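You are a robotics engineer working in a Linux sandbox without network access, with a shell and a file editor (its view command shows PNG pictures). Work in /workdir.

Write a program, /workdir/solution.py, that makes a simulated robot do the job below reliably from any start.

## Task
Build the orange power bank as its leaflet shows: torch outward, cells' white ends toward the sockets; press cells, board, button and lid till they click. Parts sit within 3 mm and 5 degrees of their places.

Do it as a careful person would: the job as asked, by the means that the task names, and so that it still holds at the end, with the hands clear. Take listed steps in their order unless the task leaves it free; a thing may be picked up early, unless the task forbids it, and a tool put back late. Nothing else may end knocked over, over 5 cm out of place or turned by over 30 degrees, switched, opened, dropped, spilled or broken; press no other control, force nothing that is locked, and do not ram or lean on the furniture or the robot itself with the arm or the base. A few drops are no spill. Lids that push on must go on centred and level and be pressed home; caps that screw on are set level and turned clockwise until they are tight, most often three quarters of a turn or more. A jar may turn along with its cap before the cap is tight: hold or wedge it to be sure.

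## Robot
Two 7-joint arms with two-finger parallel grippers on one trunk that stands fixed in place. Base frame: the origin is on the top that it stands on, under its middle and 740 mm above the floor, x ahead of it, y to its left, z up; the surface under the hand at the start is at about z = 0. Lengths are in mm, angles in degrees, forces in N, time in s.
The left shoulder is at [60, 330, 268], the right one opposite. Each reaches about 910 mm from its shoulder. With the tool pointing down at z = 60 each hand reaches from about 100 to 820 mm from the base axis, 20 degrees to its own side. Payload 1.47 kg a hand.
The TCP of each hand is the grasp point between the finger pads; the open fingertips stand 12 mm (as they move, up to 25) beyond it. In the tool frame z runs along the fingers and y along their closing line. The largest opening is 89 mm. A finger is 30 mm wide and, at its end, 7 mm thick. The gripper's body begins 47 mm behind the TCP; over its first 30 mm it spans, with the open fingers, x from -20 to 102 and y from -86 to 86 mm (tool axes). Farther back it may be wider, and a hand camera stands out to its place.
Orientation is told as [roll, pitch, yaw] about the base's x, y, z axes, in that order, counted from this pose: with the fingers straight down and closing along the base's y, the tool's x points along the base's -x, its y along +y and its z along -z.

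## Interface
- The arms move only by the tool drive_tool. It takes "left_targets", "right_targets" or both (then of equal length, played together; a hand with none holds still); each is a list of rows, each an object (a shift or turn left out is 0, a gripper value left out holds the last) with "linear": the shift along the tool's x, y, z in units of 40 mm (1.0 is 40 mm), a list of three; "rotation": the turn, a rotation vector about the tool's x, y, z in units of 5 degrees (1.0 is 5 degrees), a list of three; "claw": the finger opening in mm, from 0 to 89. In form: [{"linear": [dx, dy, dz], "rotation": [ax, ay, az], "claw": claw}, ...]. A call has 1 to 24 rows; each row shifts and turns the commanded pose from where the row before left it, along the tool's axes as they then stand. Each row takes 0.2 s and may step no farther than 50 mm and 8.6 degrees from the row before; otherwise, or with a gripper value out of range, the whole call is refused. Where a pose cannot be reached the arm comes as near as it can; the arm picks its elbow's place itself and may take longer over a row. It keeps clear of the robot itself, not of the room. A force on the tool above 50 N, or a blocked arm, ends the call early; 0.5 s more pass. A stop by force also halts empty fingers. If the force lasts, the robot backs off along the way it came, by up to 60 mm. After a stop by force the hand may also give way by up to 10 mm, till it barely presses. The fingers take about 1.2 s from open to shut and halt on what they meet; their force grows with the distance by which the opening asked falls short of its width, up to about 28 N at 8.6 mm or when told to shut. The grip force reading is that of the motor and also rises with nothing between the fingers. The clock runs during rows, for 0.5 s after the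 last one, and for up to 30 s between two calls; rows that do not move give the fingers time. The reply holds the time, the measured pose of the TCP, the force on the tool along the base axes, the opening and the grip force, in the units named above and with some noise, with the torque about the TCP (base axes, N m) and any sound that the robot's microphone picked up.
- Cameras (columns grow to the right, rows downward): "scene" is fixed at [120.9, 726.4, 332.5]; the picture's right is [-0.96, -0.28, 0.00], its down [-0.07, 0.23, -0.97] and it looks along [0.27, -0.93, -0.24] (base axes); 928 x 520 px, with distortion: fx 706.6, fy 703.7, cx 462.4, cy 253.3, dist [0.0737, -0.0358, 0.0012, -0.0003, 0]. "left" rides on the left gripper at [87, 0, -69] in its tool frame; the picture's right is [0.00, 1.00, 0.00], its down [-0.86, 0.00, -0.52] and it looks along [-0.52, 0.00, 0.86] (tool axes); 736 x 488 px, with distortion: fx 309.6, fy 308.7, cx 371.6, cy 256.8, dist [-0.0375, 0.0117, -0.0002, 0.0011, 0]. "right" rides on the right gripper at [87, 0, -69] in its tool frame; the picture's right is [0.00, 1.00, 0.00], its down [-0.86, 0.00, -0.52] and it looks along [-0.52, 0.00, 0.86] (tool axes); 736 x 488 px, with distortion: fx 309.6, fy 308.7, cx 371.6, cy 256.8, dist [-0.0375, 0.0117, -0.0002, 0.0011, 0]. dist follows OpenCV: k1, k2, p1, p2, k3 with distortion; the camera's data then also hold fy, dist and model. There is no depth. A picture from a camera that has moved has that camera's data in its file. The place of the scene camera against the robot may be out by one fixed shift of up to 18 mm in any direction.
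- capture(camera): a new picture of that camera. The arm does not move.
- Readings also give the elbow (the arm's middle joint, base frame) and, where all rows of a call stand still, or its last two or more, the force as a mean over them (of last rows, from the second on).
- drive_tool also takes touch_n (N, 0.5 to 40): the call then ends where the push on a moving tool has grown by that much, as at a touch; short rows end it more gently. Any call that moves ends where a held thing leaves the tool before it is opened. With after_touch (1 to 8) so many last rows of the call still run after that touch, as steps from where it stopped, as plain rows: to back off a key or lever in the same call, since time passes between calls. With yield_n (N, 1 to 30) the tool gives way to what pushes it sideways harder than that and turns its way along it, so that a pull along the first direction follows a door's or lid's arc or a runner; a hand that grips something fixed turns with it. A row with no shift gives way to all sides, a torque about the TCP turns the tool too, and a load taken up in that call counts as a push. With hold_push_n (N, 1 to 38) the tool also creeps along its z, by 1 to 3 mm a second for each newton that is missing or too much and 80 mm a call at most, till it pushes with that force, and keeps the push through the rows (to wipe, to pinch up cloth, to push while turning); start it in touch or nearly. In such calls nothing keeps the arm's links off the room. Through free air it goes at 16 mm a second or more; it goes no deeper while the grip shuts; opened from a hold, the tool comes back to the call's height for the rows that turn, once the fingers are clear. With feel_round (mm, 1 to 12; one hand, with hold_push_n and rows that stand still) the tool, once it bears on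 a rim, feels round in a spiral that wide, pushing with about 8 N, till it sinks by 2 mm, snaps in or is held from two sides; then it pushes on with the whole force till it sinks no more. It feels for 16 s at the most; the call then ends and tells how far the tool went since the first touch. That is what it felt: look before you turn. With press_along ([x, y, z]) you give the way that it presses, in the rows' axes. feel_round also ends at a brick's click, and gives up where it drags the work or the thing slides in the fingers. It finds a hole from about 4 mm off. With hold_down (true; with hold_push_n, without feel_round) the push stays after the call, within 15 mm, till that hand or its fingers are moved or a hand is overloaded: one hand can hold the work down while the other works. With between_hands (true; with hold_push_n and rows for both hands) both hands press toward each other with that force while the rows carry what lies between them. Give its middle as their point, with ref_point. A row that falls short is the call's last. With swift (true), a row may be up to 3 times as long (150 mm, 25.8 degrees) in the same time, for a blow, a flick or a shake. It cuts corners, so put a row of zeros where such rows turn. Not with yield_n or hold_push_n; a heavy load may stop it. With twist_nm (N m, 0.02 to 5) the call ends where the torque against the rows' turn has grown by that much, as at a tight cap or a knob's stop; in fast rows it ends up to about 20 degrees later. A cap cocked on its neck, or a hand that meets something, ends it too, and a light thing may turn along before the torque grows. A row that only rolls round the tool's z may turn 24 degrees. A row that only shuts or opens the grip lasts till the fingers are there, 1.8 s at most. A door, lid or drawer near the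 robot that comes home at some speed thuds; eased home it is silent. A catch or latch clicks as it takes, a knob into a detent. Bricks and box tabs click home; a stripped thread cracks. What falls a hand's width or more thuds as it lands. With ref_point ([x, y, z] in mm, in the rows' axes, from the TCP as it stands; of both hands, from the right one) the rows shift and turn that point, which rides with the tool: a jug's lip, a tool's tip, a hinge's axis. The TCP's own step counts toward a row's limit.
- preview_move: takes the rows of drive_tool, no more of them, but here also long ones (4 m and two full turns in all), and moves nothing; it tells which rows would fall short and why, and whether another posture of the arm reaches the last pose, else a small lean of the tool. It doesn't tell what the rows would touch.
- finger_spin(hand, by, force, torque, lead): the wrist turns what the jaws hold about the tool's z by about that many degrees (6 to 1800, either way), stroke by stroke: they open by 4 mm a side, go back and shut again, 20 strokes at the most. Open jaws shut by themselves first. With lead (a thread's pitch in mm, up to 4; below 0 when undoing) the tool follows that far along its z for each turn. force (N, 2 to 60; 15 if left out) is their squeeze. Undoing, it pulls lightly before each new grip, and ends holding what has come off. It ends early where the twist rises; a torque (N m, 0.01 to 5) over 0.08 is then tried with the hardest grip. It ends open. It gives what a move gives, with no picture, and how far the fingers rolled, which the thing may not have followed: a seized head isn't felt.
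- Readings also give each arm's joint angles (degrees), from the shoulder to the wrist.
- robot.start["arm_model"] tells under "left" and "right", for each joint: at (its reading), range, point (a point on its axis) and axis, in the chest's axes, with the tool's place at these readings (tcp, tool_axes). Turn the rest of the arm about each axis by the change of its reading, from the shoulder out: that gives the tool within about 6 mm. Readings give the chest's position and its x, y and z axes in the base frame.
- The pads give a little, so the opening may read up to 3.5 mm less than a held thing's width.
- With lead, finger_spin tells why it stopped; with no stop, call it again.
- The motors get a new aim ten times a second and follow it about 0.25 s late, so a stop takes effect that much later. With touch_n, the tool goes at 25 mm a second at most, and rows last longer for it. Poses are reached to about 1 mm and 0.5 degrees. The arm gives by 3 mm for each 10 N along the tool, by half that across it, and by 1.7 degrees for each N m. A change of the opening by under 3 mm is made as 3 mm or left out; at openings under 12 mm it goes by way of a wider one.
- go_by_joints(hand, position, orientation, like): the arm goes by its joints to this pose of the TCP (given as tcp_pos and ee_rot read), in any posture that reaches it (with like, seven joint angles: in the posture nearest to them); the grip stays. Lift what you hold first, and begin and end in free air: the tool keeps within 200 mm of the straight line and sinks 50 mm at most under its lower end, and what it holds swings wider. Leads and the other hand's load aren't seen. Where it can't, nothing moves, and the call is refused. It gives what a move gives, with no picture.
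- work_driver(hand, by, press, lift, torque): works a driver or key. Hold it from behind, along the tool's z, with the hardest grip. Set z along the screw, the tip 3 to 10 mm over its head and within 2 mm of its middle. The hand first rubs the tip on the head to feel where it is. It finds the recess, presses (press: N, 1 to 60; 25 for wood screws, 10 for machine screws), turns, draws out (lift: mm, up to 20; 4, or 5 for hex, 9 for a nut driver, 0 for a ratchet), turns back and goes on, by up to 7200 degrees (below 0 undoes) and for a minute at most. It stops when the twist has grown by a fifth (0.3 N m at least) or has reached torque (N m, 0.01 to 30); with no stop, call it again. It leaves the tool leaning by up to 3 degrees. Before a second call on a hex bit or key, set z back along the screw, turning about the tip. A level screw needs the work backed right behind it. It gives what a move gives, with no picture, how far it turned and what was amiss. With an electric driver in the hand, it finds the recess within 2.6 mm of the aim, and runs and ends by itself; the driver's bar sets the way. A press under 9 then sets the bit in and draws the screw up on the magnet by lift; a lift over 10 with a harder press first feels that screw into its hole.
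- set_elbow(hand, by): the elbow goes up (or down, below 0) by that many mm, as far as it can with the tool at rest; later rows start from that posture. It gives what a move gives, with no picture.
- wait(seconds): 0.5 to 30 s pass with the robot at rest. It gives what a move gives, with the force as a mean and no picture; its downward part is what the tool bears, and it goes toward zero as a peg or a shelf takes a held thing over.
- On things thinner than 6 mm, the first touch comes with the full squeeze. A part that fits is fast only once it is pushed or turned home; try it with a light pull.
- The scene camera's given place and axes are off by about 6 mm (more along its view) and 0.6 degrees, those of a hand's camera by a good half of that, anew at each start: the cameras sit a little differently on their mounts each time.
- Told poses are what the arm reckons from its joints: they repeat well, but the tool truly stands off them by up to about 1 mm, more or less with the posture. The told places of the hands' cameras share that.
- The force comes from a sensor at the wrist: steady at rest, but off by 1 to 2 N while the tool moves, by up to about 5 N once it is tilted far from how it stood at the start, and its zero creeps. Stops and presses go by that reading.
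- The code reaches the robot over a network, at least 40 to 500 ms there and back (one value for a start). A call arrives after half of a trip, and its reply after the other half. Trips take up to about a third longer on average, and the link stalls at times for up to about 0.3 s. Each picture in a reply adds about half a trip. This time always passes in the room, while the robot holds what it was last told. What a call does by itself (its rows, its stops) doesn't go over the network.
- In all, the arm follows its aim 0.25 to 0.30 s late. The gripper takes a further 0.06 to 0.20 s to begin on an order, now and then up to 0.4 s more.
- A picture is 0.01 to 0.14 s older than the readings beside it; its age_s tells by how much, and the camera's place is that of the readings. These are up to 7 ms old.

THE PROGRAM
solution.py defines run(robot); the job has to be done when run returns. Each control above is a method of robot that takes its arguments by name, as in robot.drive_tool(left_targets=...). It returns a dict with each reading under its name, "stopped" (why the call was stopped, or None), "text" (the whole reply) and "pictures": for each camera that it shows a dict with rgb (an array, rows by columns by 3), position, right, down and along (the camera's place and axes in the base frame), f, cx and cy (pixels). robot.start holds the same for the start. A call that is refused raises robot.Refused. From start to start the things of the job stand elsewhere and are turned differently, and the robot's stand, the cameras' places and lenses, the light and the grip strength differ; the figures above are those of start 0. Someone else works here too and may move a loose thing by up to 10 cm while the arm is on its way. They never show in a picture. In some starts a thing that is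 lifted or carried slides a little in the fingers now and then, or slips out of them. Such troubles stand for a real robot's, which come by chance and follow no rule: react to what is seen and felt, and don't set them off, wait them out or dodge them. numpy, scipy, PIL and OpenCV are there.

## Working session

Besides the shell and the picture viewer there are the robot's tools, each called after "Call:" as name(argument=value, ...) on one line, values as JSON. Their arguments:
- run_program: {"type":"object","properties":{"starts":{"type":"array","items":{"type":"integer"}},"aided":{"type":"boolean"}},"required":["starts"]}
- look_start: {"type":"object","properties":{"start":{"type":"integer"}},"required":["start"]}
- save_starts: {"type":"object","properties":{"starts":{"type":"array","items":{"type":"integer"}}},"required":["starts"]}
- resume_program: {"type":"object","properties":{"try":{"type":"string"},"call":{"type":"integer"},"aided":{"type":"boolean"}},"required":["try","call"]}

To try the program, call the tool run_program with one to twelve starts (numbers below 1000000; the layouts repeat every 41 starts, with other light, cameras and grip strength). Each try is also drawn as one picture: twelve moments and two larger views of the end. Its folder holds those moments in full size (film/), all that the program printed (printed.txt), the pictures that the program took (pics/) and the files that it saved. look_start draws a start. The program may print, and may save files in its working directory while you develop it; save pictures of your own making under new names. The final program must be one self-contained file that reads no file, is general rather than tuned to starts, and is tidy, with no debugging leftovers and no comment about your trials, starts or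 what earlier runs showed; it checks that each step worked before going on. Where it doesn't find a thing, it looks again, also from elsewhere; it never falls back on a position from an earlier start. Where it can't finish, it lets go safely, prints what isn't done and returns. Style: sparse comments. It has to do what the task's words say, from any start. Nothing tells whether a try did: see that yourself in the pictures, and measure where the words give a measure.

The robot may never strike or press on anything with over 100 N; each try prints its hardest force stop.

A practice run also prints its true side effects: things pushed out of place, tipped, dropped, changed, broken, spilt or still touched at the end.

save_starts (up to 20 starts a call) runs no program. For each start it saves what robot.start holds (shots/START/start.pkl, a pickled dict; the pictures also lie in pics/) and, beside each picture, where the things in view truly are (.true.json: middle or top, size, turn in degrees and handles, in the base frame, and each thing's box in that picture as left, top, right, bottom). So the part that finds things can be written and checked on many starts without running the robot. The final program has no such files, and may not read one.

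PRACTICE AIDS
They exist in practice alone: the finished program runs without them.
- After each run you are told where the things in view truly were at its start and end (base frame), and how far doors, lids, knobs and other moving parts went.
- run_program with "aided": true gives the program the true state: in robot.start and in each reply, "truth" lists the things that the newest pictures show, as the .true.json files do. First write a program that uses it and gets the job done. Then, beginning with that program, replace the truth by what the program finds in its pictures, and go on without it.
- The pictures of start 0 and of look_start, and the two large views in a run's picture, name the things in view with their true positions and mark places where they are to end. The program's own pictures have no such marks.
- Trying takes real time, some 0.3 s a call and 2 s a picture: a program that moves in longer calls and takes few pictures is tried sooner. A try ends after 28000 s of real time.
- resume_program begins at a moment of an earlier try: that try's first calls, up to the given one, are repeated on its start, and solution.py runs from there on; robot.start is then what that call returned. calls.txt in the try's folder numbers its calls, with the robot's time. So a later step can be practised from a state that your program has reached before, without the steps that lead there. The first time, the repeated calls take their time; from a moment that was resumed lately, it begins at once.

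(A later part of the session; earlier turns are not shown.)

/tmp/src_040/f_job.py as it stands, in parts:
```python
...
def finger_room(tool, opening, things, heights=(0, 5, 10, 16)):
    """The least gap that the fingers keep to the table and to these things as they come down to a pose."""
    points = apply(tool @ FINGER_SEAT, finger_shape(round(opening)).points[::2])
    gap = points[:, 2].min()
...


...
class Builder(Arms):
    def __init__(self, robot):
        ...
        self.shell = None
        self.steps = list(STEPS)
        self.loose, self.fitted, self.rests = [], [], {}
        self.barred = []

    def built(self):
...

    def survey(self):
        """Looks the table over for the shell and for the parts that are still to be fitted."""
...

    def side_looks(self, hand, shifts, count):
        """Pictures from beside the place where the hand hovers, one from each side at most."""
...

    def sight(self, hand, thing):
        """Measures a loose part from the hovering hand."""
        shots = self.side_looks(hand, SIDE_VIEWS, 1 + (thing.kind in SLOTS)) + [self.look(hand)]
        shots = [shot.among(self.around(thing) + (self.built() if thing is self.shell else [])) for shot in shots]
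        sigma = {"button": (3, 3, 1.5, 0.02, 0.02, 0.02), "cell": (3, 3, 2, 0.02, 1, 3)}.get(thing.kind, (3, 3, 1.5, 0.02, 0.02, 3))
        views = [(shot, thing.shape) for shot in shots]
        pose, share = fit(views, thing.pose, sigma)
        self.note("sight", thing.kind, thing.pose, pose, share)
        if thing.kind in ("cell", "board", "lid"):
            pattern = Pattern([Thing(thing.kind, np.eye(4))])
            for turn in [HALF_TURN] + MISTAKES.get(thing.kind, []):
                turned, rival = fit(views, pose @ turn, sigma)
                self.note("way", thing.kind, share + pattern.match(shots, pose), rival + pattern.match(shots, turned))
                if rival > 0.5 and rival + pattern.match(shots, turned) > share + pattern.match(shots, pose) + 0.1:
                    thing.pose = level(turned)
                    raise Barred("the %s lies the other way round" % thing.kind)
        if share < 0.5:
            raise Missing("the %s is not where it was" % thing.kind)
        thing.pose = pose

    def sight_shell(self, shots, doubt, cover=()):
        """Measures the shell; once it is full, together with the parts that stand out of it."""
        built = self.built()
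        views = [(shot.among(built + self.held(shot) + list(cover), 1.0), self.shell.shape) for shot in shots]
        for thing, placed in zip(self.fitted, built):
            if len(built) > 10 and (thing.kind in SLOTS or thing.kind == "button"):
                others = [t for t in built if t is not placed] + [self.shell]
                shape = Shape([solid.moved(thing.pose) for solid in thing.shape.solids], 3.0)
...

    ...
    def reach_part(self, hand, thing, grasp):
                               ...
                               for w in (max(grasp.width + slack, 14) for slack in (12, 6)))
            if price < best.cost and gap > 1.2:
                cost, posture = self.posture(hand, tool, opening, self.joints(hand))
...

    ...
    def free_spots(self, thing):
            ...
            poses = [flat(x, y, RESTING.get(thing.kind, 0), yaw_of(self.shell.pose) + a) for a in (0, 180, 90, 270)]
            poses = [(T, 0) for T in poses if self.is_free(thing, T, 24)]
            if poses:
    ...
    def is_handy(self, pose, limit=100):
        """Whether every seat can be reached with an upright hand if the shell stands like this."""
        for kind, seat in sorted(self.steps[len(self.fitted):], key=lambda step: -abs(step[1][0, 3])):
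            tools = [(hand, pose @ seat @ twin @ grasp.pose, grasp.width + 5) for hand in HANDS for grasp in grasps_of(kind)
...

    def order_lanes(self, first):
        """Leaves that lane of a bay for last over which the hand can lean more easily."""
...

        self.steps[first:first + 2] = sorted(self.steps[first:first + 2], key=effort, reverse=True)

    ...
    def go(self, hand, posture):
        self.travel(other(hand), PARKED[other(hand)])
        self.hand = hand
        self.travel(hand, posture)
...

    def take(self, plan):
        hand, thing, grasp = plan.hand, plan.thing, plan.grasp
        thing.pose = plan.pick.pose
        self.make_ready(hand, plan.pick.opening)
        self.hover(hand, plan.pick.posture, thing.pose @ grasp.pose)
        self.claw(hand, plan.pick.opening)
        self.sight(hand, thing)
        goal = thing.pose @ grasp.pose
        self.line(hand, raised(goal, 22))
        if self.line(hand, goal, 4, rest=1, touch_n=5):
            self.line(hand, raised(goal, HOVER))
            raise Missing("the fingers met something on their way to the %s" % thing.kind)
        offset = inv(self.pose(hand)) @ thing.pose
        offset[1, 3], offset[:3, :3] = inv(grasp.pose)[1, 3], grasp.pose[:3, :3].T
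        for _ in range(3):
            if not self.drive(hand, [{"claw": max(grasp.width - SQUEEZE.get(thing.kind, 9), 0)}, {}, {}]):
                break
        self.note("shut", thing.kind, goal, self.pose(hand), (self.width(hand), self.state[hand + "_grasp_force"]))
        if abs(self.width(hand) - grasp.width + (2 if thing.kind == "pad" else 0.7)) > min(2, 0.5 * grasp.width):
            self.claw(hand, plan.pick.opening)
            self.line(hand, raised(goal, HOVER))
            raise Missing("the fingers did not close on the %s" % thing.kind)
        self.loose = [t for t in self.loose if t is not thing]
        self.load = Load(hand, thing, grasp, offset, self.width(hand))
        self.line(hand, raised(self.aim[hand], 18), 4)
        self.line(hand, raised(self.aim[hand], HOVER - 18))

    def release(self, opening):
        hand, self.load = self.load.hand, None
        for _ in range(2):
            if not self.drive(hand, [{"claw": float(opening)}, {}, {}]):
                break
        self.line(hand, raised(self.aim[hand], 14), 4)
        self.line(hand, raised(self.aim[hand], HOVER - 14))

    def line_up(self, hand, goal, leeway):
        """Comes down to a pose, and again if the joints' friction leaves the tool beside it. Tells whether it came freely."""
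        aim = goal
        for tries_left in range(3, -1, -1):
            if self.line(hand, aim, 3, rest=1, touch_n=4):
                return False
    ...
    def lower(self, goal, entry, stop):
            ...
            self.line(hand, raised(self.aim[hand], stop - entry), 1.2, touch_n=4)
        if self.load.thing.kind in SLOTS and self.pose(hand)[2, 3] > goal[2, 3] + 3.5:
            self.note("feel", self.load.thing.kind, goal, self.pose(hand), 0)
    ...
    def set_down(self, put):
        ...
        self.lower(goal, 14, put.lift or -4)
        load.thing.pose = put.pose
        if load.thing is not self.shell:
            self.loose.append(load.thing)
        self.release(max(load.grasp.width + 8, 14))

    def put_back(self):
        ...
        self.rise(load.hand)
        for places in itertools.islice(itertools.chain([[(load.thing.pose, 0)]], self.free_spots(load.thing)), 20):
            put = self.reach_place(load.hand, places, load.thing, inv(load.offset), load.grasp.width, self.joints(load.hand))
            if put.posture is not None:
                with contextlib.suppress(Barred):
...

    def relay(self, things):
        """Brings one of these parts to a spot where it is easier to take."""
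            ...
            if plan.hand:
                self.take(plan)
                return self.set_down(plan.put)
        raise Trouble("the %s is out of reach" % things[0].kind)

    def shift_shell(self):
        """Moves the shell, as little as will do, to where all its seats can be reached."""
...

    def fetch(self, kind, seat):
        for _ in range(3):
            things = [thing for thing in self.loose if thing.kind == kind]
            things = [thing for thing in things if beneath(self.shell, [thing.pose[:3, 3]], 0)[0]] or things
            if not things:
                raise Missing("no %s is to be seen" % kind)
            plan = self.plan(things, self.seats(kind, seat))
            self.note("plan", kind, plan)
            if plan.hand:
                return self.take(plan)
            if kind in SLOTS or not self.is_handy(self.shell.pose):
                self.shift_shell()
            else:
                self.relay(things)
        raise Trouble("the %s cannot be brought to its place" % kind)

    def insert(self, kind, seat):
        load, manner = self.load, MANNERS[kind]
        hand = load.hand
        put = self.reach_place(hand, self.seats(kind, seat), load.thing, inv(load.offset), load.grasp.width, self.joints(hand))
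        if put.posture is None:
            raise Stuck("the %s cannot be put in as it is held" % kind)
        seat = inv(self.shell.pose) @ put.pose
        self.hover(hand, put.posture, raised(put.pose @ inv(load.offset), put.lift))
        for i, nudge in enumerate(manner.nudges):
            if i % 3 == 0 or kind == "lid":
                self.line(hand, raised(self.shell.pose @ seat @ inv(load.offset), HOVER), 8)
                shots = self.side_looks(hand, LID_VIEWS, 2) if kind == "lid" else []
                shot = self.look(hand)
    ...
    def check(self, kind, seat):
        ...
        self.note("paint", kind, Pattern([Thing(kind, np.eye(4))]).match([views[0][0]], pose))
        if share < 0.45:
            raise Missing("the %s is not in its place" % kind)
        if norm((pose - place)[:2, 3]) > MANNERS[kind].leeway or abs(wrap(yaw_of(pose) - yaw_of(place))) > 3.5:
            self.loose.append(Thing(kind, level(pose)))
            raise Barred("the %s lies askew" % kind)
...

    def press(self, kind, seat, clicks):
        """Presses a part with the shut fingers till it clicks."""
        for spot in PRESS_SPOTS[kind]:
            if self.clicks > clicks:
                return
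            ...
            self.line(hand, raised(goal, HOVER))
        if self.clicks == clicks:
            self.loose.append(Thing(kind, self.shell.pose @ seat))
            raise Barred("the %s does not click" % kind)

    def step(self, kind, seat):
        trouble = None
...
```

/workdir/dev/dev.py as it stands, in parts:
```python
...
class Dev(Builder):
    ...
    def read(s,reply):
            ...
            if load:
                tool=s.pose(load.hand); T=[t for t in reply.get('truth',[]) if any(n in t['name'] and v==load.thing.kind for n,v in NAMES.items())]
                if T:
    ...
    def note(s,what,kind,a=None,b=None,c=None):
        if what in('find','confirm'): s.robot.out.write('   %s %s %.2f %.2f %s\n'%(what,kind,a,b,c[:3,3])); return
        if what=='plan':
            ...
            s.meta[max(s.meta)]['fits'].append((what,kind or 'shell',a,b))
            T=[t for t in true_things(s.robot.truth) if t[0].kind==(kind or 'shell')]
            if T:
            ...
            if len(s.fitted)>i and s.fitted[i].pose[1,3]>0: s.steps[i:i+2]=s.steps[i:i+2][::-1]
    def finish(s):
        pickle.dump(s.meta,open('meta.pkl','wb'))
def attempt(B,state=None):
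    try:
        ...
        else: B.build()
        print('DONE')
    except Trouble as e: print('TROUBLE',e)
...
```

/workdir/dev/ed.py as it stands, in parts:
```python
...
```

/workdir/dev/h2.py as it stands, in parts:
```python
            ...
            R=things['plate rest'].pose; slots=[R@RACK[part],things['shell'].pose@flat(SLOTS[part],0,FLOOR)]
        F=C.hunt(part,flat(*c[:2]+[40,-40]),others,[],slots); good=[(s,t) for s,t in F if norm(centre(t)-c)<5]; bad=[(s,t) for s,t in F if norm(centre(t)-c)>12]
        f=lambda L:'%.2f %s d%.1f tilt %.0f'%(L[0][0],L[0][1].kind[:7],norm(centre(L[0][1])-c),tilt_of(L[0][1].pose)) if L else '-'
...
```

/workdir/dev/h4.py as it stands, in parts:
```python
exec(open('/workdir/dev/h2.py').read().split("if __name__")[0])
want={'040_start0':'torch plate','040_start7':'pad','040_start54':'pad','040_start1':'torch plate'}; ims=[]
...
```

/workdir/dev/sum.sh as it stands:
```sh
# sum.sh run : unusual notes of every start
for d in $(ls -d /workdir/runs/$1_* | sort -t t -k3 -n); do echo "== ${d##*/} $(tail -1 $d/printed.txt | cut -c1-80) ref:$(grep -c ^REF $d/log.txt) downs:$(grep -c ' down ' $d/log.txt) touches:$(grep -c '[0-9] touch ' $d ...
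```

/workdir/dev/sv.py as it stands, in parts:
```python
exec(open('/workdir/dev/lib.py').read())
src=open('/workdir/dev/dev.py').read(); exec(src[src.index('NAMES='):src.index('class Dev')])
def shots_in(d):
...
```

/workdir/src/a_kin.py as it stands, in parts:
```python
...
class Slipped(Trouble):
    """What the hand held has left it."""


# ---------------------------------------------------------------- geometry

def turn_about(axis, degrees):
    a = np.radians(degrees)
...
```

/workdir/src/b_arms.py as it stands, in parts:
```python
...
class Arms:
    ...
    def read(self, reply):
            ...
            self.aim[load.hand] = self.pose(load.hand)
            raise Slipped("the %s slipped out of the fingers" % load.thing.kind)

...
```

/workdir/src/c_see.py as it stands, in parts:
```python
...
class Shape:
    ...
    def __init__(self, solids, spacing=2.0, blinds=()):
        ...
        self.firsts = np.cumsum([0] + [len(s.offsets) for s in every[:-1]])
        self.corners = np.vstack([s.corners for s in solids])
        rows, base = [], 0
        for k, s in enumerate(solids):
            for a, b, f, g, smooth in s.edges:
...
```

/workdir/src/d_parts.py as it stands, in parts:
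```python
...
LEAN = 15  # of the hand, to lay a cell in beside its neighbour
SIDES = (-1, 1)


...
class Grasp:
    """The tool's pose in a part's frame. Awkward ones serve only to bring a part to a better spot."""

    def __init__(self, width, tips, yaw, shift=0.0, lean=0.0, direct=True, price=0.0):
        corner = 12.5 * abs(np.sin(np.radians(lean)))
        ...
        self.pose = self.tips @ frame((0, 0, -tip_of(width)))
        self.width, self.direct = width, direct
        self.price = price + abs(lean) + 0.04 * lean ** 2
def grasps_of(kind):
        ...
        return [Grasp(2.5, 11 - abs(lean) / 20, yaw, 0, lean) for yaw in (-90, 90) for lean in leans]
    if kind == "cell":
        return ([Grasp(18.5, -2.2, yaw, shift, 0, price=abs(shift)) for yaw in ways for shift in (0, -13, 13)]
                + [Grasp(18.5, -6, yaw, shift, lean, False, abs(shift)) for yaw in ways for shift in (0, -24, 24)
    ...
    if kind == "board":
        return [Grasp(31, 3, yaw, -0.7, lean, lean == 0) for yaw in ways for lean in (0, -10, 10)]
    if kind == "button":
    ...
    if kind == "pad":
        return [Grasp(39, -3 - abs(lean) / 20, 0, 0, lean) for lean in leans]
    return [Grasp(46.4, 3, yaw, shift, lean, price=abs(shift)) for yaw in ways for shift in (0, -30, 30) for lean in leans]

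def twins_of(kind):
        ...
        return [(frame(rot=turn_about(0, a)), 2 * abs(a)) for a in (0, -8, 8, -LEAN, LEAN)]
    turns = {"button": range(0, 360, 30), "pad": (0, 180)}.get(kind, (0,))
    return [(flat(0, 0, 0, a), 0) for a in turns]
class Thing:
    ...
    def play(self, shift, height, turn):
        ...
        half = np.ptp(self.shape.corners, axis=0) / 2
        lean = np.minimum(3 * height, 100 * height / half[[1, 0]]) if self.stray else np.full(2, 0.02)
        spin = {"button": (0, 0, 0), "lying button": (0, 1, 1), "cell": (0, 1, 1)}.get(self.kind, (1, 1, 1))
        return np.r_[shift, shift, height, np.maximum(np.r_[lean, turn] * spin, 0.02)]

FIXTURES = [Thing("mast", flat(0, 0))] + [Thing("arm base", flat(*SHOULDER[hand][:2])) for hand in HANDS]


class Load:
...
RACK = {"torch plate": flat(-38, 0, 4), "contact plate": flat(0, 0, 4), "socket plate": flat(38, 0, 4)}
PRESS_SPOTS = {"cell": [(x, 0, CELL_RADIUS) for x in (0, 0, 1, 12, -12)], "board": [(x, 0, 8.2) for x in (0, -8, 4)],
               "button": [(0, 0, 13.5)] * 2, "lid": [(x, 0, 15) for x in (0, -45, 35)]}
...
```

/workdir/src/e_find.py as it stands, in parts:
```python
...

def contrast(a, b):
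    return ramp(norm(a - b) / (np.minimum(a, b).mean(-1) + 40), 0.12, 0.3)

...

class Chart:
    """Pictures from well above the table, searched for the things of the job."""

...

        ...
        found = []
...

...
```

View /workdir/pics/t.png

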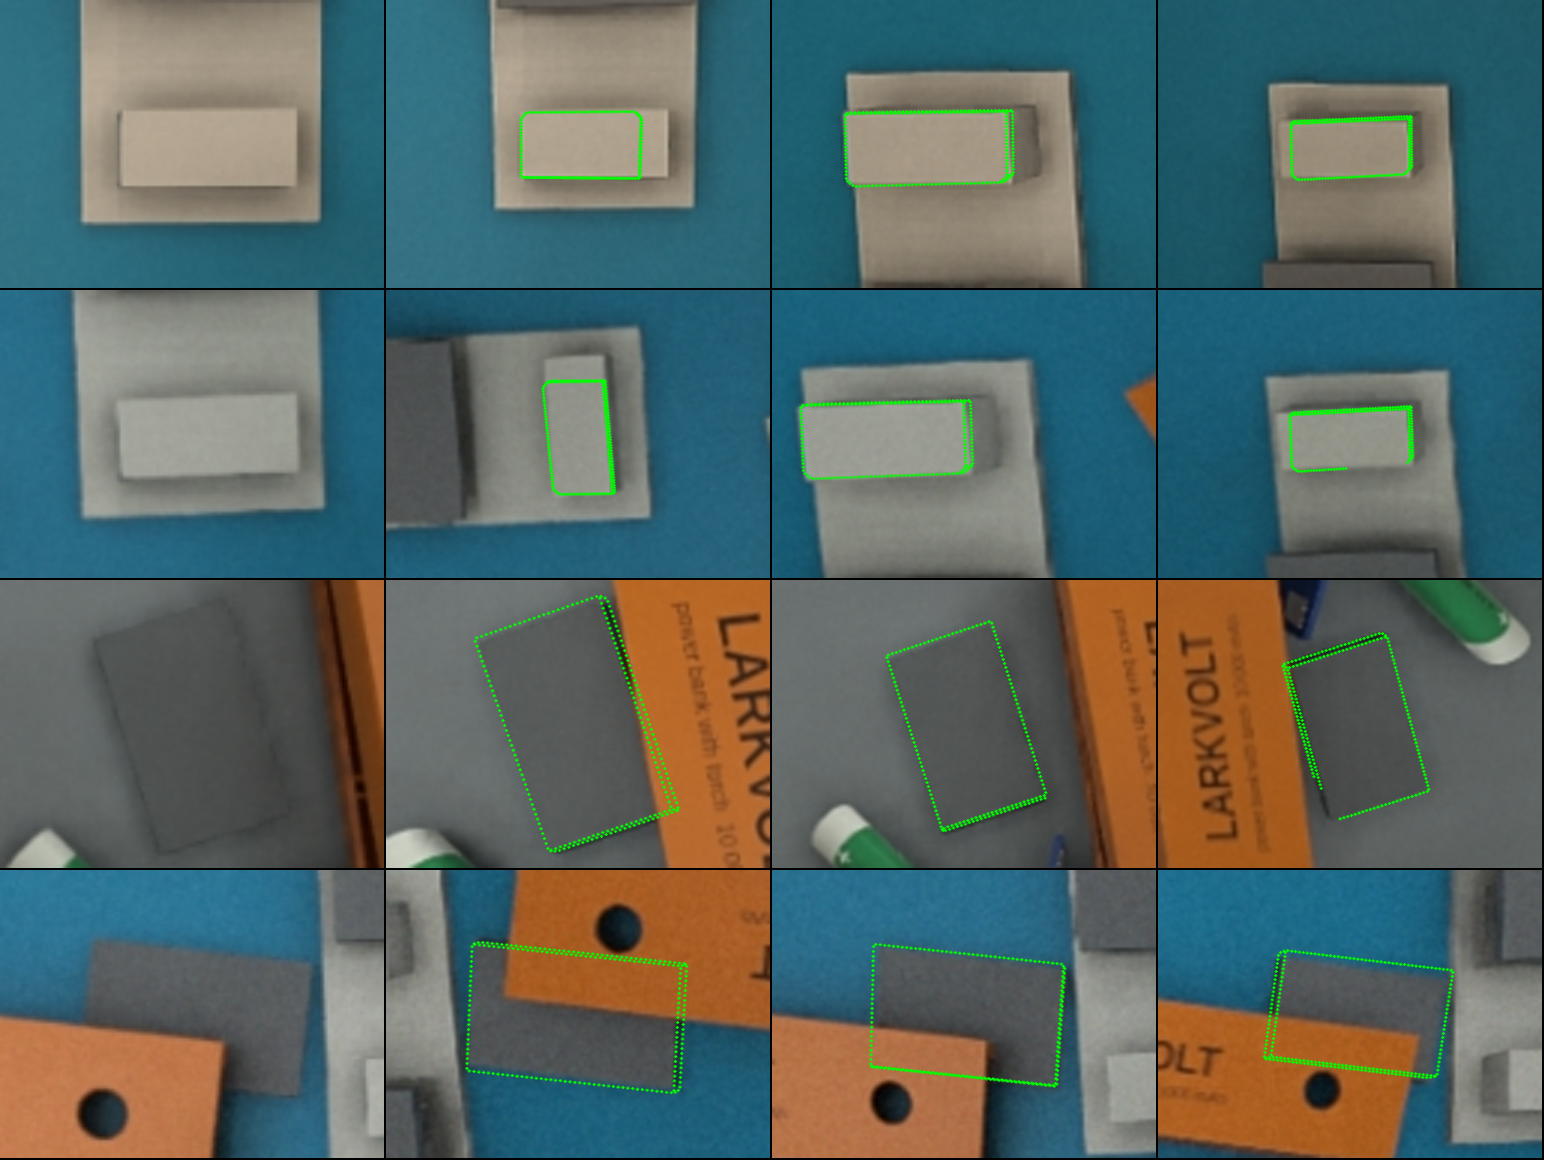

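```bash
cd /workdir && python3 - <<'E'
exec(open('/workdir/dev/ed.py').read())
# ---- parts
sub('d_parts','''    """The tool's pose in a part's frame. Awkward ones serve only to bring a part to a better spot."""

    def __init__(self, width, tips, yaw, shift=0.0, lean=0.0, direct=True, price=0.0):''','''    """The tool's pose in a part's frame. Those that are not direct serve only to bring a part to a better spot.

    With a probe, the fingers go up to that much deeper, till they touch what the part lies on."""

    def __init__(self, width, tips, yaw, shift=0.0, lean=0.0, direct=True, price=0.0, probe=0.0):''')
sub('d_parts','self.width, self.direct = width, direct','self.width, self.direct, self.probe = width, direct, probe')
sub('d_parts','''    if kind == "cell":
        return ([Grasp''','''    if kind == "lying button":
        return [Grasp(12.2, 2.8, 0, -4, STEEP)] + [Grasp(width, 2.5, yaw, 0, lean, False) for lean in leans
                                                   for width, yaw in ((12.2, 0), (13.5, 90))]
    if kind in FALLEN:
        return ([Grasp(40.5, 3.5, 0, -1.5, STEEP, probe=4.5)]
                + [Grasp(40.5, 2.8, yaw, -0.37 * lean * np.cos(np.radians(yaw)), lean, False, probe=4.5)
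                   for yaw in ways for lean in (0, -15, 15, -30, 30)]
                + [Grasp(21, 2.8, yaw, 0, lean, False, 5, 4.5) for yaw in (-90, 90) for lean in (0, -15, 15)])
    if kind == "cell":
        return ([Grasp''')
sub('d_parts','''        return [Grasp(31, 3, yaw, -0.7, lean, lean == 0) for yaw in ways for lean in (0, -10, 10)]''','''        return ([Grasp(31, 3, yaw, -0.7, lean, lean == 0) for yaw in ways for lean in (0, -10, 10)]
                + [Grasp(31, 5, yaw, shift, 0, False, 20) for yaw in ways for shift in (-0.7, 11, 18)])''')
sub('d_parts','''        return [Grasp(39, -3 - abs(lean) / 20, 0, 0, lean) for lean in leans]
    return [Grasp(46.4, 3, yaw, shift, lean, price=abs(shift)) for yaw in ways for shift in (0, -30, 30) for lean in leans]''','''        return ([Grasp(39, -3 - abs(lean) / 20, 0, 0, lean) for lean in leans]
                + [Grasp(39, 2.8, 0, shift, 0, True, 60 + abs(shift), 5) for shift in (0, -14, 14)]
                + [Grasp(64, 2.8, 90, 0, 0, False, 80, 5)])
    return ([Grasp(46.4, 3, yaw, shift, lean, price=abs(shift)) for yaw in ways for shift in (0, -30, 30) for lean in leans]
            + [Grasp(46.4, 6, yaw, shift, 0, False, abs(shift)) for yaw in ways for shift in (0, -50, 50) if kind == "lid"])''')
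sub('d_parts','''{"button": range(0, 360, 30), "pad": (0, 180)}''','''{"button": range(0, 360, 30), "lying button": (0, 180), "pad": (0, 180)}''')
sub('d_parts','''SIDES = (-1, 1)
''','''STEEP = 57  # of the hand, to take a lying part so that it can be stood up
SIDES = (-1, 1)
''')
sub('d_parts','''        lean = np.minimum(3 * height, 100 * height / half[[1, 0]]) if self.stray else np.full(2, 0.02)
''','''        lean = np.minimum(3 * height, 100 * height / half[[1, 0]]) if self.stray else (0, self.kind == "cell")
''')
sub('d_parts','''

FIXTURES = ''','''
    def standing(self):
        """The turn that stands a fallen part up; a button drops onto its end from a little short of that."""
        return frame(rot=turn_about(1, -78 if self.part == "button" else -90)) @ frame((-FALLEN[self.kind].laid[0, 3], 0, 0))

    def put_at(self, pose):
        """The thing as it is after it has been let go in this pose."""
        if self.kind in FALLEN and tilt_of(pose) > 45:
            pose = pose @ FALLEN[self.kind].laid
            return Thing(self.part, flat(*pose[:2, 3], 0, np.degrees(np.arctan2(-pose[0, 1], pose[1, 1]))))
        return Thing(self.kind, pose)


FIXTURES = ''')
sub('c_see','''        self.corners = np.vstack([s.corners for s in solids])
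''','''        self.corners = np.vstack([s.corners for s in solids])
        self.hull = np.vstack([s.corners for s in every])
''')
# ---- finding
sub('e_find','''def contrast(a, b):
    return ramp(norm(a - b) / (np.minimum(a, b).mean(-1) + 40), 0.12, 0.3)''','''def contrast(a, b, paint):
    return ramp(norm(a - b) / (np.minimum(a, b).mean(-1) + 40), *((0.05, 0.14) if paint == "foam" else (0.12, 0.3)))''')
sub('e_find','contrast(colours, ground)','contrast(colours, ground, pattern.hub_paint)')
sub('e_find','contrast(inner, o) for','contrast(inner, o, pattern.paint) for')
sub('e_find','''            for z in (0,) if kind in SLOTS else (0, 6, 12, 20):''','''            for z in (2,) if kind in SLOTS else (0, 6, 12, 20):''')
sub('e_find','''*((alike, things) if z else (FIXTURES + things,)))''','''*((alike, things) if z > 2 else (alike if z else FIXTURES + things,)))''')
cut('e_find','''                found = self.candidates(Pattern([Thing(kind, stance)]), 3''','''                guesses += [(score''','''                found = self.candidates(Pattern([Thing(kind, stance)]), 3, alike if z else FIXTURES + things, things if z > 2 else None)
''')
cut('e_find','''            pose, _ = fit(views, thing.pose, thing.play(3, 3 if''','\n\ndef take_stock','''            pose, _ = fit(views, thing.pose, thing.play(3, 3 if thing.stray else 1.5, 4))
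            thing.pose, share = fit(views, pose, thing.play(1.5, 1.5, 2))
            merit = share * Pattern([Thing(thing.kind, np.eye(4))]).match(self.shots, thing.pose)
            self.note("hunt", thing.kind, score, merit, thing.pose)
            doubt = 0.2 * sum(norm((thing.pose - t.pose)[:2, 3]) < 8 for t in wrong if t.kind == thing.kind)
            if merit > 0.25:
                found.append((merit - doubt - norm((thing.pose - last)[:2, 3]) / 2500, thing))
        return [thing for _, thing in sorted(found, key=lambda f: -f[0])[:1]]
''')
sub('e_find','''    def confirm(self, kind, guess):
        """The thing, if it is about there."""
        pose, share = self.measure(kind, guess)
        score = self.scores(Pattern([Thing(kind, flat(0, 0, pose[2, 3]))]), np.array([[*pose[:2, 3], yaw_of(pose)]]))[0]
''','''    def confirm(self, kind, guess):
        """The thing, if it is about there."""
        pose, share = self.measure(kind, guess)
        score = self.scores(Pattern([Thing(kind, flat(0, 0, pose[2, 3]))]), np.array([[*pose[:2, 3], yaw_of(pose)]]))[0]
''')
sub('e_find','''

class Chart:''','''

def lens_glow(shots, pose):
    """How yellow the torch plate's outer face shows where its lens belongs."""
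    spots = apply(pose, [(-1.6, y, z) for y in (-2, 2) for z in (12, 15)])
    colours = [shot.colours(shot.pixels(spots)[None])[0].mean(0) for shot in shots if apply(inv(pose), shot.camera[:3, 3])[0] < -20]
    return max([((r + g) / 2 - b) / (r + g + b + 30) for r, g, b in colours], default=0.05)


class Chart:''')
# ---- job
sub('f_job','''    points = apply(tool @ FINGER_SEAT, finger_shape(round(opening)).points[::2])''','''    fingers = finger_shape(round(opening))
    points = apply(tool @ FINGER_SEAT, np.vstack([fingers.points[::2], fingers.hull[-32:]]))''')
sub('f_job','''        self.steps = list(STEPS)
        self.loose, self.fitted, self.rests = [], [], {}
        self.barred = []
''','''        self.todo = list(STEPS)
        self.loose, self.fitted, self.rests = [], [], {}
        self.lost, self.misread, self.barred = {}, [], []
        self.stale, self.clicks_before = True, 0
''')
cut('f_job','    def survey(self):','    def side_looks','''    def wanted(self):
        """The parts still to be fitted that are not in a hand."""
        return collections.Counter(kind for kind, _ in self.todo) - collections.Counter([self.load.thing.part] if self.load else [])

    def lacking(self):
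        return self.wanted() - collections.Counter(thing.part for thing in self.loose)

    def survey(self):
        """Looks the table over for the shell and for the parts that are still to be fitted."""
        self.rise(self.hand)
        shots = []
        for part, side in itertools.product(set(self.lost) & set(self.wanted()), SIDES):
            shots += self.view_from(self.lost[part][0, 3], self.lost[part][1, 3] + 60 * side, 220)
        for height, spots in SURVEYS:
            for x, y in spots:
                shots += self.view_from(x, self.room.mat_right + y, height)
            for _ in range(2):
                gap = Chart(shots, self.room).gap()
                shots += [] if gap is None else self.view_from(min(gap[0], self.room.front - 110), gap[1], height)
            if self.shell is None:
                self.room = Room(np.array(mat_corner(shots)) - [5, 0])
            seen = self.take_stock(Chart(shots, self.room), thorough=height == SURVEYS[-1][0])
            self.note("stock", len(shots), int(seen), dict(self.lacking()))
            if seen and not self.lacking():
                break
        if self.shell is None:
            raise Trouble("the shell is not to be seen")
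        self.stale = False

    def take_stock(self, chart, thorough):
        """Brings the things' poses up to date and tells whether the shell was seen."""
        wanted = self.wanted() - collections.Counter({part: 2 for part in self.lost if part in ON_RESTS})
        shells, self.loose = find_as_laid_out(chart, self.fitted, wanted, self.rests)
        self.shell = shells[0] if shells else self.shell
        if self.shell is None:
            return False
        for thing in self.loose:
            thing.stray = thing.part in self.lost
        for thing, placed in zip(list(self.fitted), self.built()):
            if thing.kind == "pad" and shells:
                pose, share = chart.measure("pad", placed.pose)
                self.note("padcheck", "pad", placed.pose, pose, share)
                if share < 0.45 or norm((pose - placed.pose)[:2, 3]) > 2.5:
                    self.fitted.remove(thing)
                    self.todo.insert(0, ("pad", thing.pose))
                    self.lost["pad"] = placed.pose
        for part in list(self.lacking().elements()):
            slots = [rest.pose @ RACK[part] for rest in self.rests.values() if rest.kind == "plate rest" and part in RACK]
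            slots += [self.shell.pose @ seat for kind, seat in self.todo if kind == part and part in RACK]
            if thorough or part in self.lost:
                self.loose += chart.hunt(part, self.lost.get(part, self.shell.pose), self.around(), self.misread, slots)
        return bool(shells)

''')
sub('e_find','def take_stock(chart','def find_as_laid_out(chart')
sub('d_parts','PRESS_SPOTS = ','ON_RESTS = (*RACK, "board", "pad")\nPRESS_SPOTS = ')
cut('f_job','    def sight(self','    def sight_shell','''    def sight(self, hand, thing):
        """Measures a loose part from the hovering hand."""
        shots = self.side_looks(hand, SIDE_VIEWS, 1 + (thing.part in SLOTS or thing.stray)) + [self.look(hand)]
        shots = [shot.among(self.around(thing) + (self.built() if thing is self.shell else [])) for shot in shots]
        sigma = thing.play(3, 2 if thing.kind == "cell" or thing.stray else 1.5, 3)
        views = [(shot, thing.shape) for shot in shots]
        pose, share = fit(views, thing.pose, sigma)
        self.note("sight", thing.kind, thing.pose, pose, share)
        rivals = []
        if thing.kind == "torch plate":
            self.note("lens", "", lens_glow(shots, pose), lens_glow(shots, pose @ HALF_TURN))
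            rivals = [(pose @ HALF_TURN, lens_glow(shots, pose @ HALF_TURN) - lens_glow(shots, pose) - 0.08)]
        elif thing.kind in ("cell", "board", "lid") or (thing.kind in FALLEN and thing.part in SLOTS):
            pattern = Pattern([Thing(thing.kind, np.eye(4))])
            merit = share + pattern.match(shots, pose) + 0.1 * (thing.kind not in FALLEN)
            fits = [fit(views, pose @ turn, sigma) for turn in [HALF_TURN] + MISTAKES.get(thing.kind, [])]
            rivals = [(turned, rival + pattern.match(shots, turned) - merit) for turned, rival in fits if rival > 0.5]
            self.note("way", thing.kind, merit, [round(lead, 2) for _, lead in rivals])
        for turned, lead in rivals:
            if lead > 0:
                thing.pose = turned if thing.stray else level(turned)
                raise Barred("the %s lies the other way round" % thing.part)
        if share < 0.5:
            raise Missing("the %s is not where it was" % thing.part)
        thing.pose = pose

''')
sub('f_job','''            if price < best.cost and gap > 1.2:''','''            if price < best.cost and gap > 1.2 and (not thing.stray or finger_room(tool, grasp.width, things, (0,)) > 0.3):''')
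sub('f_job','''            poses = [(T, 0) for T in poses if self.is_free(thing, T, 24)]''','''            poses = [T for T in poses if self.is_free(thing, T, 24)]''')
sub('f_job','sorted(self.steps[len(self.fitted):], key','sorted(self.todo, key')
sub('f_job','''    def order_lanes(self, first):''','''    def is_easy(self, thing):
        return any(self.reach_part(hand, thing, grasp).cost < 90 for grasp in grasps_of(thing.kind) if grasp.direct for hand in HANDS)

    def order_lanes(self):''')
sub('f_job','self.steps[first:first + 2] = sorted(self.steps[first:first + 2], key','self.todo[:2] = sorted(self.todo[:2], key')
cut('f_job','    def take(self, plan):','    def release','''    def take(self, plan):
        hand, thing, grasp = plan.hand, plan.thing, plan.grasp
        thing.pose = plan.pick.pose
        self.make_ready(hand, plan.pick.opening)
        self.hover(hand, plan.pick.posture, thing.pose @ grasp.pose)
        self.claw(hand, plan.pick.opening)
        try:
            self.sight(hand, thing)
            offset = self.grip(hand, thing, grasp, plan.pick.opening)
        except Missing:
            self.lost[thing.part] = thing.pose
            self.misread.append(thing)
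            raise
        self.loose = [t for t in self.loose if t is not thing]
        self.load = Load(hand, thing, grasp, offset, self.width(hand))
        self.line(hand, raised(self.aim[hand], 18), 4)
        self.line(hand, raised(self.aim[hand], HOVER - 18))

    def grip(self, hand, thing, grasp, opening):
        """Shuts the hovering hand on a part and returns the part's pose in the tool's frame."""
        goal = thing.pose @ grasp.pose
        if thing.stray and finger_room(goal, opening, self.around(thing)) < 0:
            raise Barred("the fingers have no room beside the %s" % thing.part)
        self.line(hand, raised(goal, 22))
        if self.line(hand, raised(goal, 0.4 * grasp.probe), 4, rest=1, touch_n=5):
            self.line(hand, raised(goal, HOVER))
            raise Missing("the fingers met something on their way to the %s" % thing.part)
        growth = (tip_of(opening) - tip_of(grasp.width)) * goal[2, 2]
        if grasp.probe and self.line(hand, raised(goal, -grasp.probe - growth), 0.8, rest=1, touch_n=3):
            self.note("table", thing.kind, goal, self.pose(hand), self.force(hand))
            self.line(hand, raised(self.aim[hand], max(growth - 0.3, 0)), rest=1)
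        offset = inv(self.pose(hand)) @ thing.pose
        offset[1, 3], offset[:3, :3] = inv(grasp.pose)[1, 3], grasp.pose[:3, :3].T
        for _ in range(3):
            if not self.drive(hand, [{"claw": max(grasp.width - SQUEEZE.get(thing.kind, 9), 0)}, {}, {}]):
                break
        self.note("shut", thing.kind, goal, self.pose(hand), (self.width(hand), self.state[hand + "_grasp_force"], self.force(hand)))
        if abs(self.width(hand) - grasp.width + (2 if thing.kind == "pad" else 0.7)) > min(2, 0.5 * grasp.width):
            self.claw(hand, opening)
            self.line(hand, raised(goal, HOVER))
            raise Missing("the fingers did not close on the %s" % thing.part)
        return offset

''')
sub('f_job','''        load.thing.pose = put.pose
        if load.thing is not self.shell:
            self.loose.append(load.thing)
''','''        if load.thing.kind == "shell":
            self.shell.pose = put.pose
        else:
            self.loose.append(load.thing.put_at(put.pose))
''')
sub('f_job','''        if self.load.thing.kind in SLOTS and self.pose(hand)[2, 3] > goal[2, 3] + 3.5:''','''        if self.load.thing.kind in SLOTS and self.pose(hand)[2, 3] > goal[2, 3] + 3.5:''')
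cut('f_job','''        for places in itertools.islice(itertools.chain''','''            if put.posture is not None:''','''        for poses in itertools.islice(itertools.chain([[load.thing.pose]] * (not load.thing.stray), self.free_spots(load.thing)), 20):
            places = [(pose, 0) for pose in poses]
            put = self.reach_place(load.hand, places, load.thing, inv(load.offset), load.grasp.width, self.joints(load.hand))
''')
cut('f_job','    def relay(self','    def shift_shell','''    def relay(self, things, stand=False):
        """Brings one of these parts to a spot where it is easier to take, standing it up if asked. Tells whether it could."""
        first = things[0]
        for poses in itertools.islice(self.free_spots(first), 0, 60, 3):
            poses = [pose @ first.standing() for pose in poses] if stand else poses
            plan = self.plan(things, [(pose, 0) for pose in poses if self.is_easy(first.put_at(pose))], direct=stand)
            self.note("plan", "relay" + " up" * stand, plan)
            if plan.hand:
                self.take(plan)
                self.set_down(plan.put)
                return True
        return False

''')
cut('f_job','    def fetch(self','        hand = load.hand\n        put = self.reach_place(hand, self.seats','''    def fetch(self, kind, seat):
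        for _ in range(5):
            things = [thing for thing in self.loose if thing.part == kind]
            in_the_way = [thing for thing in things if beneath(self.shell, apply(thing.pose, thing.shape.points[::5]), 0).any()]
            things = in_the_way or things
            if not things:
                raise Missing("no %s is to be seen" % kind)
            first = things[0]
            if first.kind in FALLEN:
                moved = (not first.stray and self.relay(things, stand=True)) or self.relay(things)
            elif kind == "lid" and in_the_way and first.stray and self.relay(things):
                raise Missing("the lid has lain on the pads")
            else:
                plan = self.plan(things, self.seats(kind, seat))
                self.note("plan", kind, plan)
                if plan.hand:
                    return self.take(plan)
                racked = kind in SLOTS and first.pose[2, 3] > 2.5
                moved = self.shift_shell() if racked or not self.is_handy(self.shell.pose) else self.relay(things)
            if not moved:
                break
        raise Missing("the %s cannot be brought to its place" % kind)

    def insert(self, kind, seat):
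        load, manner = self.load, MANNERS[kind]
        if load.thing.kind != kind or not load.grasp.direct:
            raise Stuck("the %s was on its way to the table" % load.thing.part)
''')
sub('f_job','''                    self.take(plan)
                    return self.set_down(plan.put)
        raise Trouble("the shell is out of reach")''','''                    self.take(plan)
                    self.set_down(plan.put)
                    return True
        return False''')
sub('f_job','self.loose.append(Thing(kind, level(pose)))','self.loose.append(Thing(kind, level(pose), kind not in SLOTS))')
sub('f_job','''        if share < 0.45:
            raise Missing("the %s is not in its place" % kind)''','''        if share < 0.45:
            self.lost[kind] = place
            raise Missing("the %s is not in its place" % kind)''')
sub('f_job','def press(self, kind, seat, clicks):','def press(self, kind, seat):')
sub('f_job','''        for spot in PRESS_SPOTS[kind]:
            if self.clicks > clicks:''','''        clicks = self.clicks_before
        for spot in PRESS_SPOTS.get(kind, ()):
            if self.clicks > clicks:''')
sub('f_job','''        if self.clicks == clicks:
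            self.loose.append(Thing(kind, self.shell.pose @ seat))''','''        if kind in PRESS_SPOTS and self.clicks == clicks:
            self.loose.append(Thing(kind, self.shell.pose @ seat, True))''')
cut('f_job','    def step(self',None,'''    def fallen_home(self):
        """Whether a part that is due lies in a seat already; that step is then brought forward."""
        for (i, (kind, seat)), thing in itertools.product(enumerate(self.todo), self.loose):
            off = inv(self.shell.pose @ seat) @ thing.pose
            askew = abs(wrap(yaw_of(off), {"pad": 180, "button": 1}.get(kind, 360)))
            if (kind == thing.kind == self.todo[0][0] and norm(off[:2, 3]) < MANNERS[kind].leeway
                    and off[2, 3] < MANNERS[kind].proud and askew < 4):
                self.todo.insert(0, self.todo.pop(i))
                self.loose.remove(thing)
                return True
        return False

    def advance(self, trouble):
        """Fits the next part, after making up for the last trouble."""
        if isinstance(trouble, Stuck):
            self.put_back()
        at_home = False
        if self.stale:
            self.survey()
            at_home = not self.load and self.fallen_home()
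        if not (self.fitted or self.load or at_home or self.is_handy(self.shell.pose)):
            self.shift_shell()
        if not (self.load or at_home) and [kind for kind, _ in self.todo[:5]] in (["cell"] * 4 + ["board"], ["cell"] * 2 + ["board", "button", "pad"]):
            self.order_lanes()
        kind, seat = self.todo[0]
        if at_home:
            self.line(self.hand, raised(self.poise(self.shell.pose @ seat @ frame((0, 0, 10))), HOVER))
        else:
            if not self.load:
                self.fetch(kind, seat)
            self.clicks_before = self.clicks
            self.insert(kind, seat)
        self.check(kind, seat)
        self.press(kind, seat)
        self.fitted.append(Thing(*self.todo.pop(0)))
        self.clicks_before = self.clicks

    def build(self):
        trouble, setbacks = None, collections.Counter()
        while self.todo:
            try:
                self.advance(trouble)
                trouble = None
            except (Barred, Missing, Slipped, Stuck) as error:
                trouble = error
                self.note("again", trouble)
                self.stale |= not isinstance(error, Barred)
                setbacks[len(self.todo)] += 1 if isinstance(error, Barred) else 2
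                if setbacks[len(self.todo)] > 20:
                    raise
                if isinstance(error, Slipped):
                    self.lost[error.part] = error.pose
                    self.read(self.robot.wait(seconds=1.5))
        self.travel(self.hand, PARKED[self.hand])
''')
sub('a_kin','''    """What the hand held has left it."""
''','''    """What the hand held has left it."""

    def __init__(self, part, pose):
        super().__init__("the %s slipped out of the fingers" % part)
        self.part, self.pose = part, pose
''')
sub('b_arms','''raise Slipped("the %s slipped out of the fingers" % load.thing.kind)''','''raise Slipped(load.thing.part, self.aim[load.hand] @ load.offset)''')
sub('f_job','''        self.travel(other(hand), PARKED[other(hand)])
        self.hand = hand''','''        if np.abs(self.joints(other(hand)) - PARKED[other(hand)]).max() > 6:
            self.travel(other(hand), PARKED[other(hand)])
        self.hand = hand''')
E
grep -n "self.steps\|\.kind" src/f_job.py | grep -n "steps"; grep -n "line(self.hand, raised(self.poise" src/f_job.py
```

```text
623:            self.line(self.hand, raised(self.poise(self.shell.pose @ seat @ frame((0, 0, 10))), HOVER))
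```

```bash
cd /workdir && python3 - <<'E'
exec(open('/workdir/dev/ed.py').read())
cut('f_job','''        if not (self.load or at_home) and [kind''','''        else:
            if not self.load:
                self.fetch''','''        if not (self.load or at_home) and self.todo[0][0] == "cell" and self.wanted()["cell"] % 2 == 0:
            self.order_lanes()
        kind, seat = self.todo[0]
        if at_home:
            tool = self.poise(self.shell.pose @ seat @ frame((0, 0, 10)))
            self.line(self.hand, raised(tool, HOVER))
''')
cut('dev/dev.py','    def step(s','    def finish','''    def advance(s,trouble):
        if not trouble and s.shell:
            pickle.dump((s.mount,s.hand,[[(t.kind,t.pose) for t in L] for L in (s.loose,s.rests.values(),s.fitted,[s.shell])],(s.room.front,s.room.mat_right)),open('state%d.pkl'%len(s.fitted),'wb'))
            s.say('==== STEP',len(s.fitted),s.todo[0][0],'real %.0fs'%(time.time()-s.t0))
        super().advance(trouble)
    drops=()
    def take(s,plan):
        super().take(plan); i=len(s.fitted)
        if i in s.drops and plan.thing.kind!='shell':
            s.drops=[d for d in s.drops if d!=i]; h=plan.hand; u=s.dice.uniform()
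            if u<0.3: s.line(h,raised(s.aim[h],-s.dice.uniform(0,15))); how='pick'
            else:
                q0=s.joints(h); way=find_way(s.room,h,q0,plan.put.posture,s.joints(other(h)),s.bulk(h),s.dice); f=min(1,(u-0.3)/0.6)*(len(way)-1); k=min(int(f),len(way)-2)
                s.travel(h,way[k]+(f-k)*(way[k+1]-way[k])); how='way %.2f'%(f/(len(way)-1))
            load,s.load=s.load,None; s.drive(h,[{'claw':plan.grasp.width+5},{},{},{},{}]); P=s.pose(h)
            T=[t for t in s.state.get('truth',[]) if any(n in t['name'] and v==load.thing.part for n,v in NAMES.items())]
            t=min(T,key=lambda t:norm(np.array(t['centre'])-P[:3,3]),default=None)
            s.say('DROP',load.thing.kind,how,P[:3,3].round(),t and (t['centre'],t['tilt']))
            raise Slipped(load.thing.part,P@load.offset)
    def restore(s,f):
        s.mount,s.hand,L,c=pickle.loads(bytes.fromhex(EMBED)); s.loose,s.rests,s.fitted,(s.shell,)=[[Thing(*t) for t in l] for l in L]; s.room=Room(c); s.rests={t.kind:t for t in s.rests}
        s.todo=[st for st in STEPS if not any(t.kind==st[0] and norm((t.pose-st[1])[:3,3])<1 for t in s.fitted)]; s.stale=False
''')
cut('dev/dev.py','def attempt','        print(\'DONE\')','''def attempt(B,state=None,drops=(),seed=0,until=None):
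    B.drops=drops; B.dice=np.random.default_rng(seed+int(abs(B.state['left_tcp_pos'][0]*10)))
    try:
        if state: B.restore(state)
        if until: B.todo=B.todo[:until-len(B.fitted)]
        B.build()
''')
sub('dev/dev.py',"if what in('find','confirm'):","if what in('find','confirm','hunt'):")
sub('dev/dev.py',"T=[t for t in true_things(s.robot.truth) if t[0].kind==(kind or 'shell')]","T=[t for t in true_things(s.robot.truth) if t[0].kind==(FALLEN[kind].part if kind in FALLEN else kind or 'shell')]")
sub('dev/dev.py',"v==load.thing.kind for n,v","v==load.thing.part for n,v")
sub('dev/sum.sh','(SLIDE|slid|','(DROP|SLIDE|slid|')
sub('dev/h2.py',"F=C.hunt(part,flat(*c[:2]+[40,-40]),others,[],slots);","F=[(1,t) for t in C.hunt(part,flat(*c[:2]+[40,-40]),others,[],slots)];")
sub('dev/sv1.py','take_stock(','find_as_laid_out(')
E
(python3 dev/h2.py pad > /tmp/a.txt 2>&1; python3 dev/h2.py socket >> /tmp/a.txt 2>&1) & python3 dev/sv1.py > /tmp/b.txt 2>&1; wait; cat /tmp/a.txt /tmp/b.txt | sed 's/ tilt / t/g; s/start//'
```

```text
0 pad z 9.0 t13 12s OK  | good 1.00 pad d1.5 t14 | bad -
1 pad z 13.0 t19 10s OK  | good 1.00 pad d0.6 t19 | bad -
2 pad z 15.0 t0 10s OK  | good 1.00 pad d1.4 t1 | bad -
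6 pad z 9.0 t24 11s OK  | good 1.00 pad d0.6 t24 | bad -
7 pad z 2.0 t0 11s BAD | good - | bad 1.00 pad d154.8 t5
9 pad z 15.0 t0 11s OK  | good 1.00 pad d1.4 t1 | bad -
54 pad z 2.0 t0 12s BAD | good - | bad 1.00 pad d162.2 t23
0 socket plate z 15.0 t0 14s OK  | good 1.00 socket  d2.3 t0 | bad -
1 socket plate z 12.0 t90 12s OK  | good 1.00 lying s d0.5 t5 | bad -
7 socket plate z 14.0 t0 12s BAD | good - | bad 1.00 socket  d432.2 t0
9 socket plate z 15.0 t0 14s OK  | good 1.00 socket  d3.3 t0 | bad -
54 socket plate z 15.0 t0 14s BAD | good - | bad -
8 socket plate z 1.0 t90 9s OK  | good 1.00 lying s d2.1 t5 | bad -
0 17s 1 12 4 [510.  99.] con 0.91/0.51 con 0.62/0.52 tor 0.86/0.88 con 0.78/0.52 soc 0.90/0.71 []
1 13s 1 12 4 None con 0.92/0.78 tor 0.85/0.77 con 0.93/0.77 soc 0.96/0.77 []
2 14s 1 12 4 [500.  92.] con 0.86/0.59 con 0.33/0.30 tor 0.66/0.77 con 0.87/0.58 soc 0.93/0.76 []
3 14s 1 12 4 [ 450. -130.] con 0.66/0.56 tor 0.87/0.74 con 0.53/0.56 soc 0.81/0.77 ['pad[3,-0,3]']
5 13s 1 12 4 [ 490. -165.] con 0.81/0.59 tor 0.77/0.75 con 0.82/0.58 soc 0.80/0.72 ['cell[5,-1,-1]', 'pad[3,0,4]']
6 13s 1 12 4 [500.  99.] con 0.91/0.65 con 0.48/0.38 tor 0.82/0.87 con 0.86/0.65 soc 0.95/0.79 ['cell[3,1,-1]', 'torch plate[2,-0,-3]']
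7 16s 1 12 4 [490.  86.] con 0.93/0.59 con 0.50/0.60 tor 0.89/0.84 con 0.44/0.62 soc 0.91/0.61 ['contact plate[4,-0,2]']
8 13s 1 11 4 [500.   -92.58] con 0.89/0.63 tor 0.94/0.84 con 0.86/0.63 soc 0.95/0.74 []
9 15s 1 12 4 [440.  76.] con 0.88/0.59 con 0.57/0.59 tor 0.76/0.82 con 0.69/0.59 soc 0.89/0.63 ['cell[0,3,1]']
10 15s 1 12 4 [510.  99.] con 0.90/0.67 con 0.33/0.27 tor 0.84/0.90 con 0.84/0.67 soc 0.91/0.61 ['socket plate[3,0,-4]']
45 16s 1 12 4 [500. 105.] con 0.78/0.58 tor 0.49/0.76 con 0.70/0.58 soc 0.92/0.65 ['lid[1,0,-179]', 'socket plate[1,-0,-5]', 'pad rest[5,-0,-0]']
52 14s 1 11 4 [500.  99.] con 0.86/0.60 con 0.50/0.57 tor 0.54/0.77 con 0.93/0.59 soc 0.91/0.64 []
53 12s 1 12 4 [500.  99.] con 0.64/0.50 con 0.35/0.22 tor 0.45/0.64 con 0.56/0.50 soc 0.78/0.61 ['cell[3,-1,0]', 'cell[3,-1,0]', 'torch plate[3,-0,-2]', 'contact plate[3,-0,-2]', 'socket plate[3,-0,-3]', 'board[3,0,-0]', 'button[4,0,0]', 'pad[3,0,1]', 'plate rest[3,-0,-2]', 'board rest[3,0,-0]', 'pad rest[5,-0,1]']
54 12s 1 12 4 [500. 102.] con 0.83/0.64 tor 0.74/0.77 con 0.88/0.65 soc 0.95/0.82 []
55 12s 1 12 4 [500.  89.] con 0.56/0.59 tor 0.82/0.79 con 0.53/0.59 soc 0.85/0.76 []
56 13s 1 12 4 [500. 112.] con 0.80/0.73 con 0.26/0.40 tor 0.63/0.88 con 0.88/0.73 soc 0.91/0.72 ['socket plate[2,0,3]']
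57 12s 1 12 4 None con 0.83/0.72 tor 0.53/0.85 con 0.88/0.73 soc 0.95/0.84 ['pad[1,-0,-3]']
58 11s 1 12 4 None con 0.82/0.70 tor 0.72/0.70 con 0.81/0.70 soc 0.95/0.83 []
59 12s 1 12 4 [500.  96.] con 0.92/0.46 con 0.52/0.46 tor 0.69/0.80 con 0.73/0.46 soc 0.88/0.68 []
60 11s 1 9 3 [500.  86.] con 0.75/0.57 tor 0.57/0.73 con 0.77/0.58 soc 0.94/0.70 []
```

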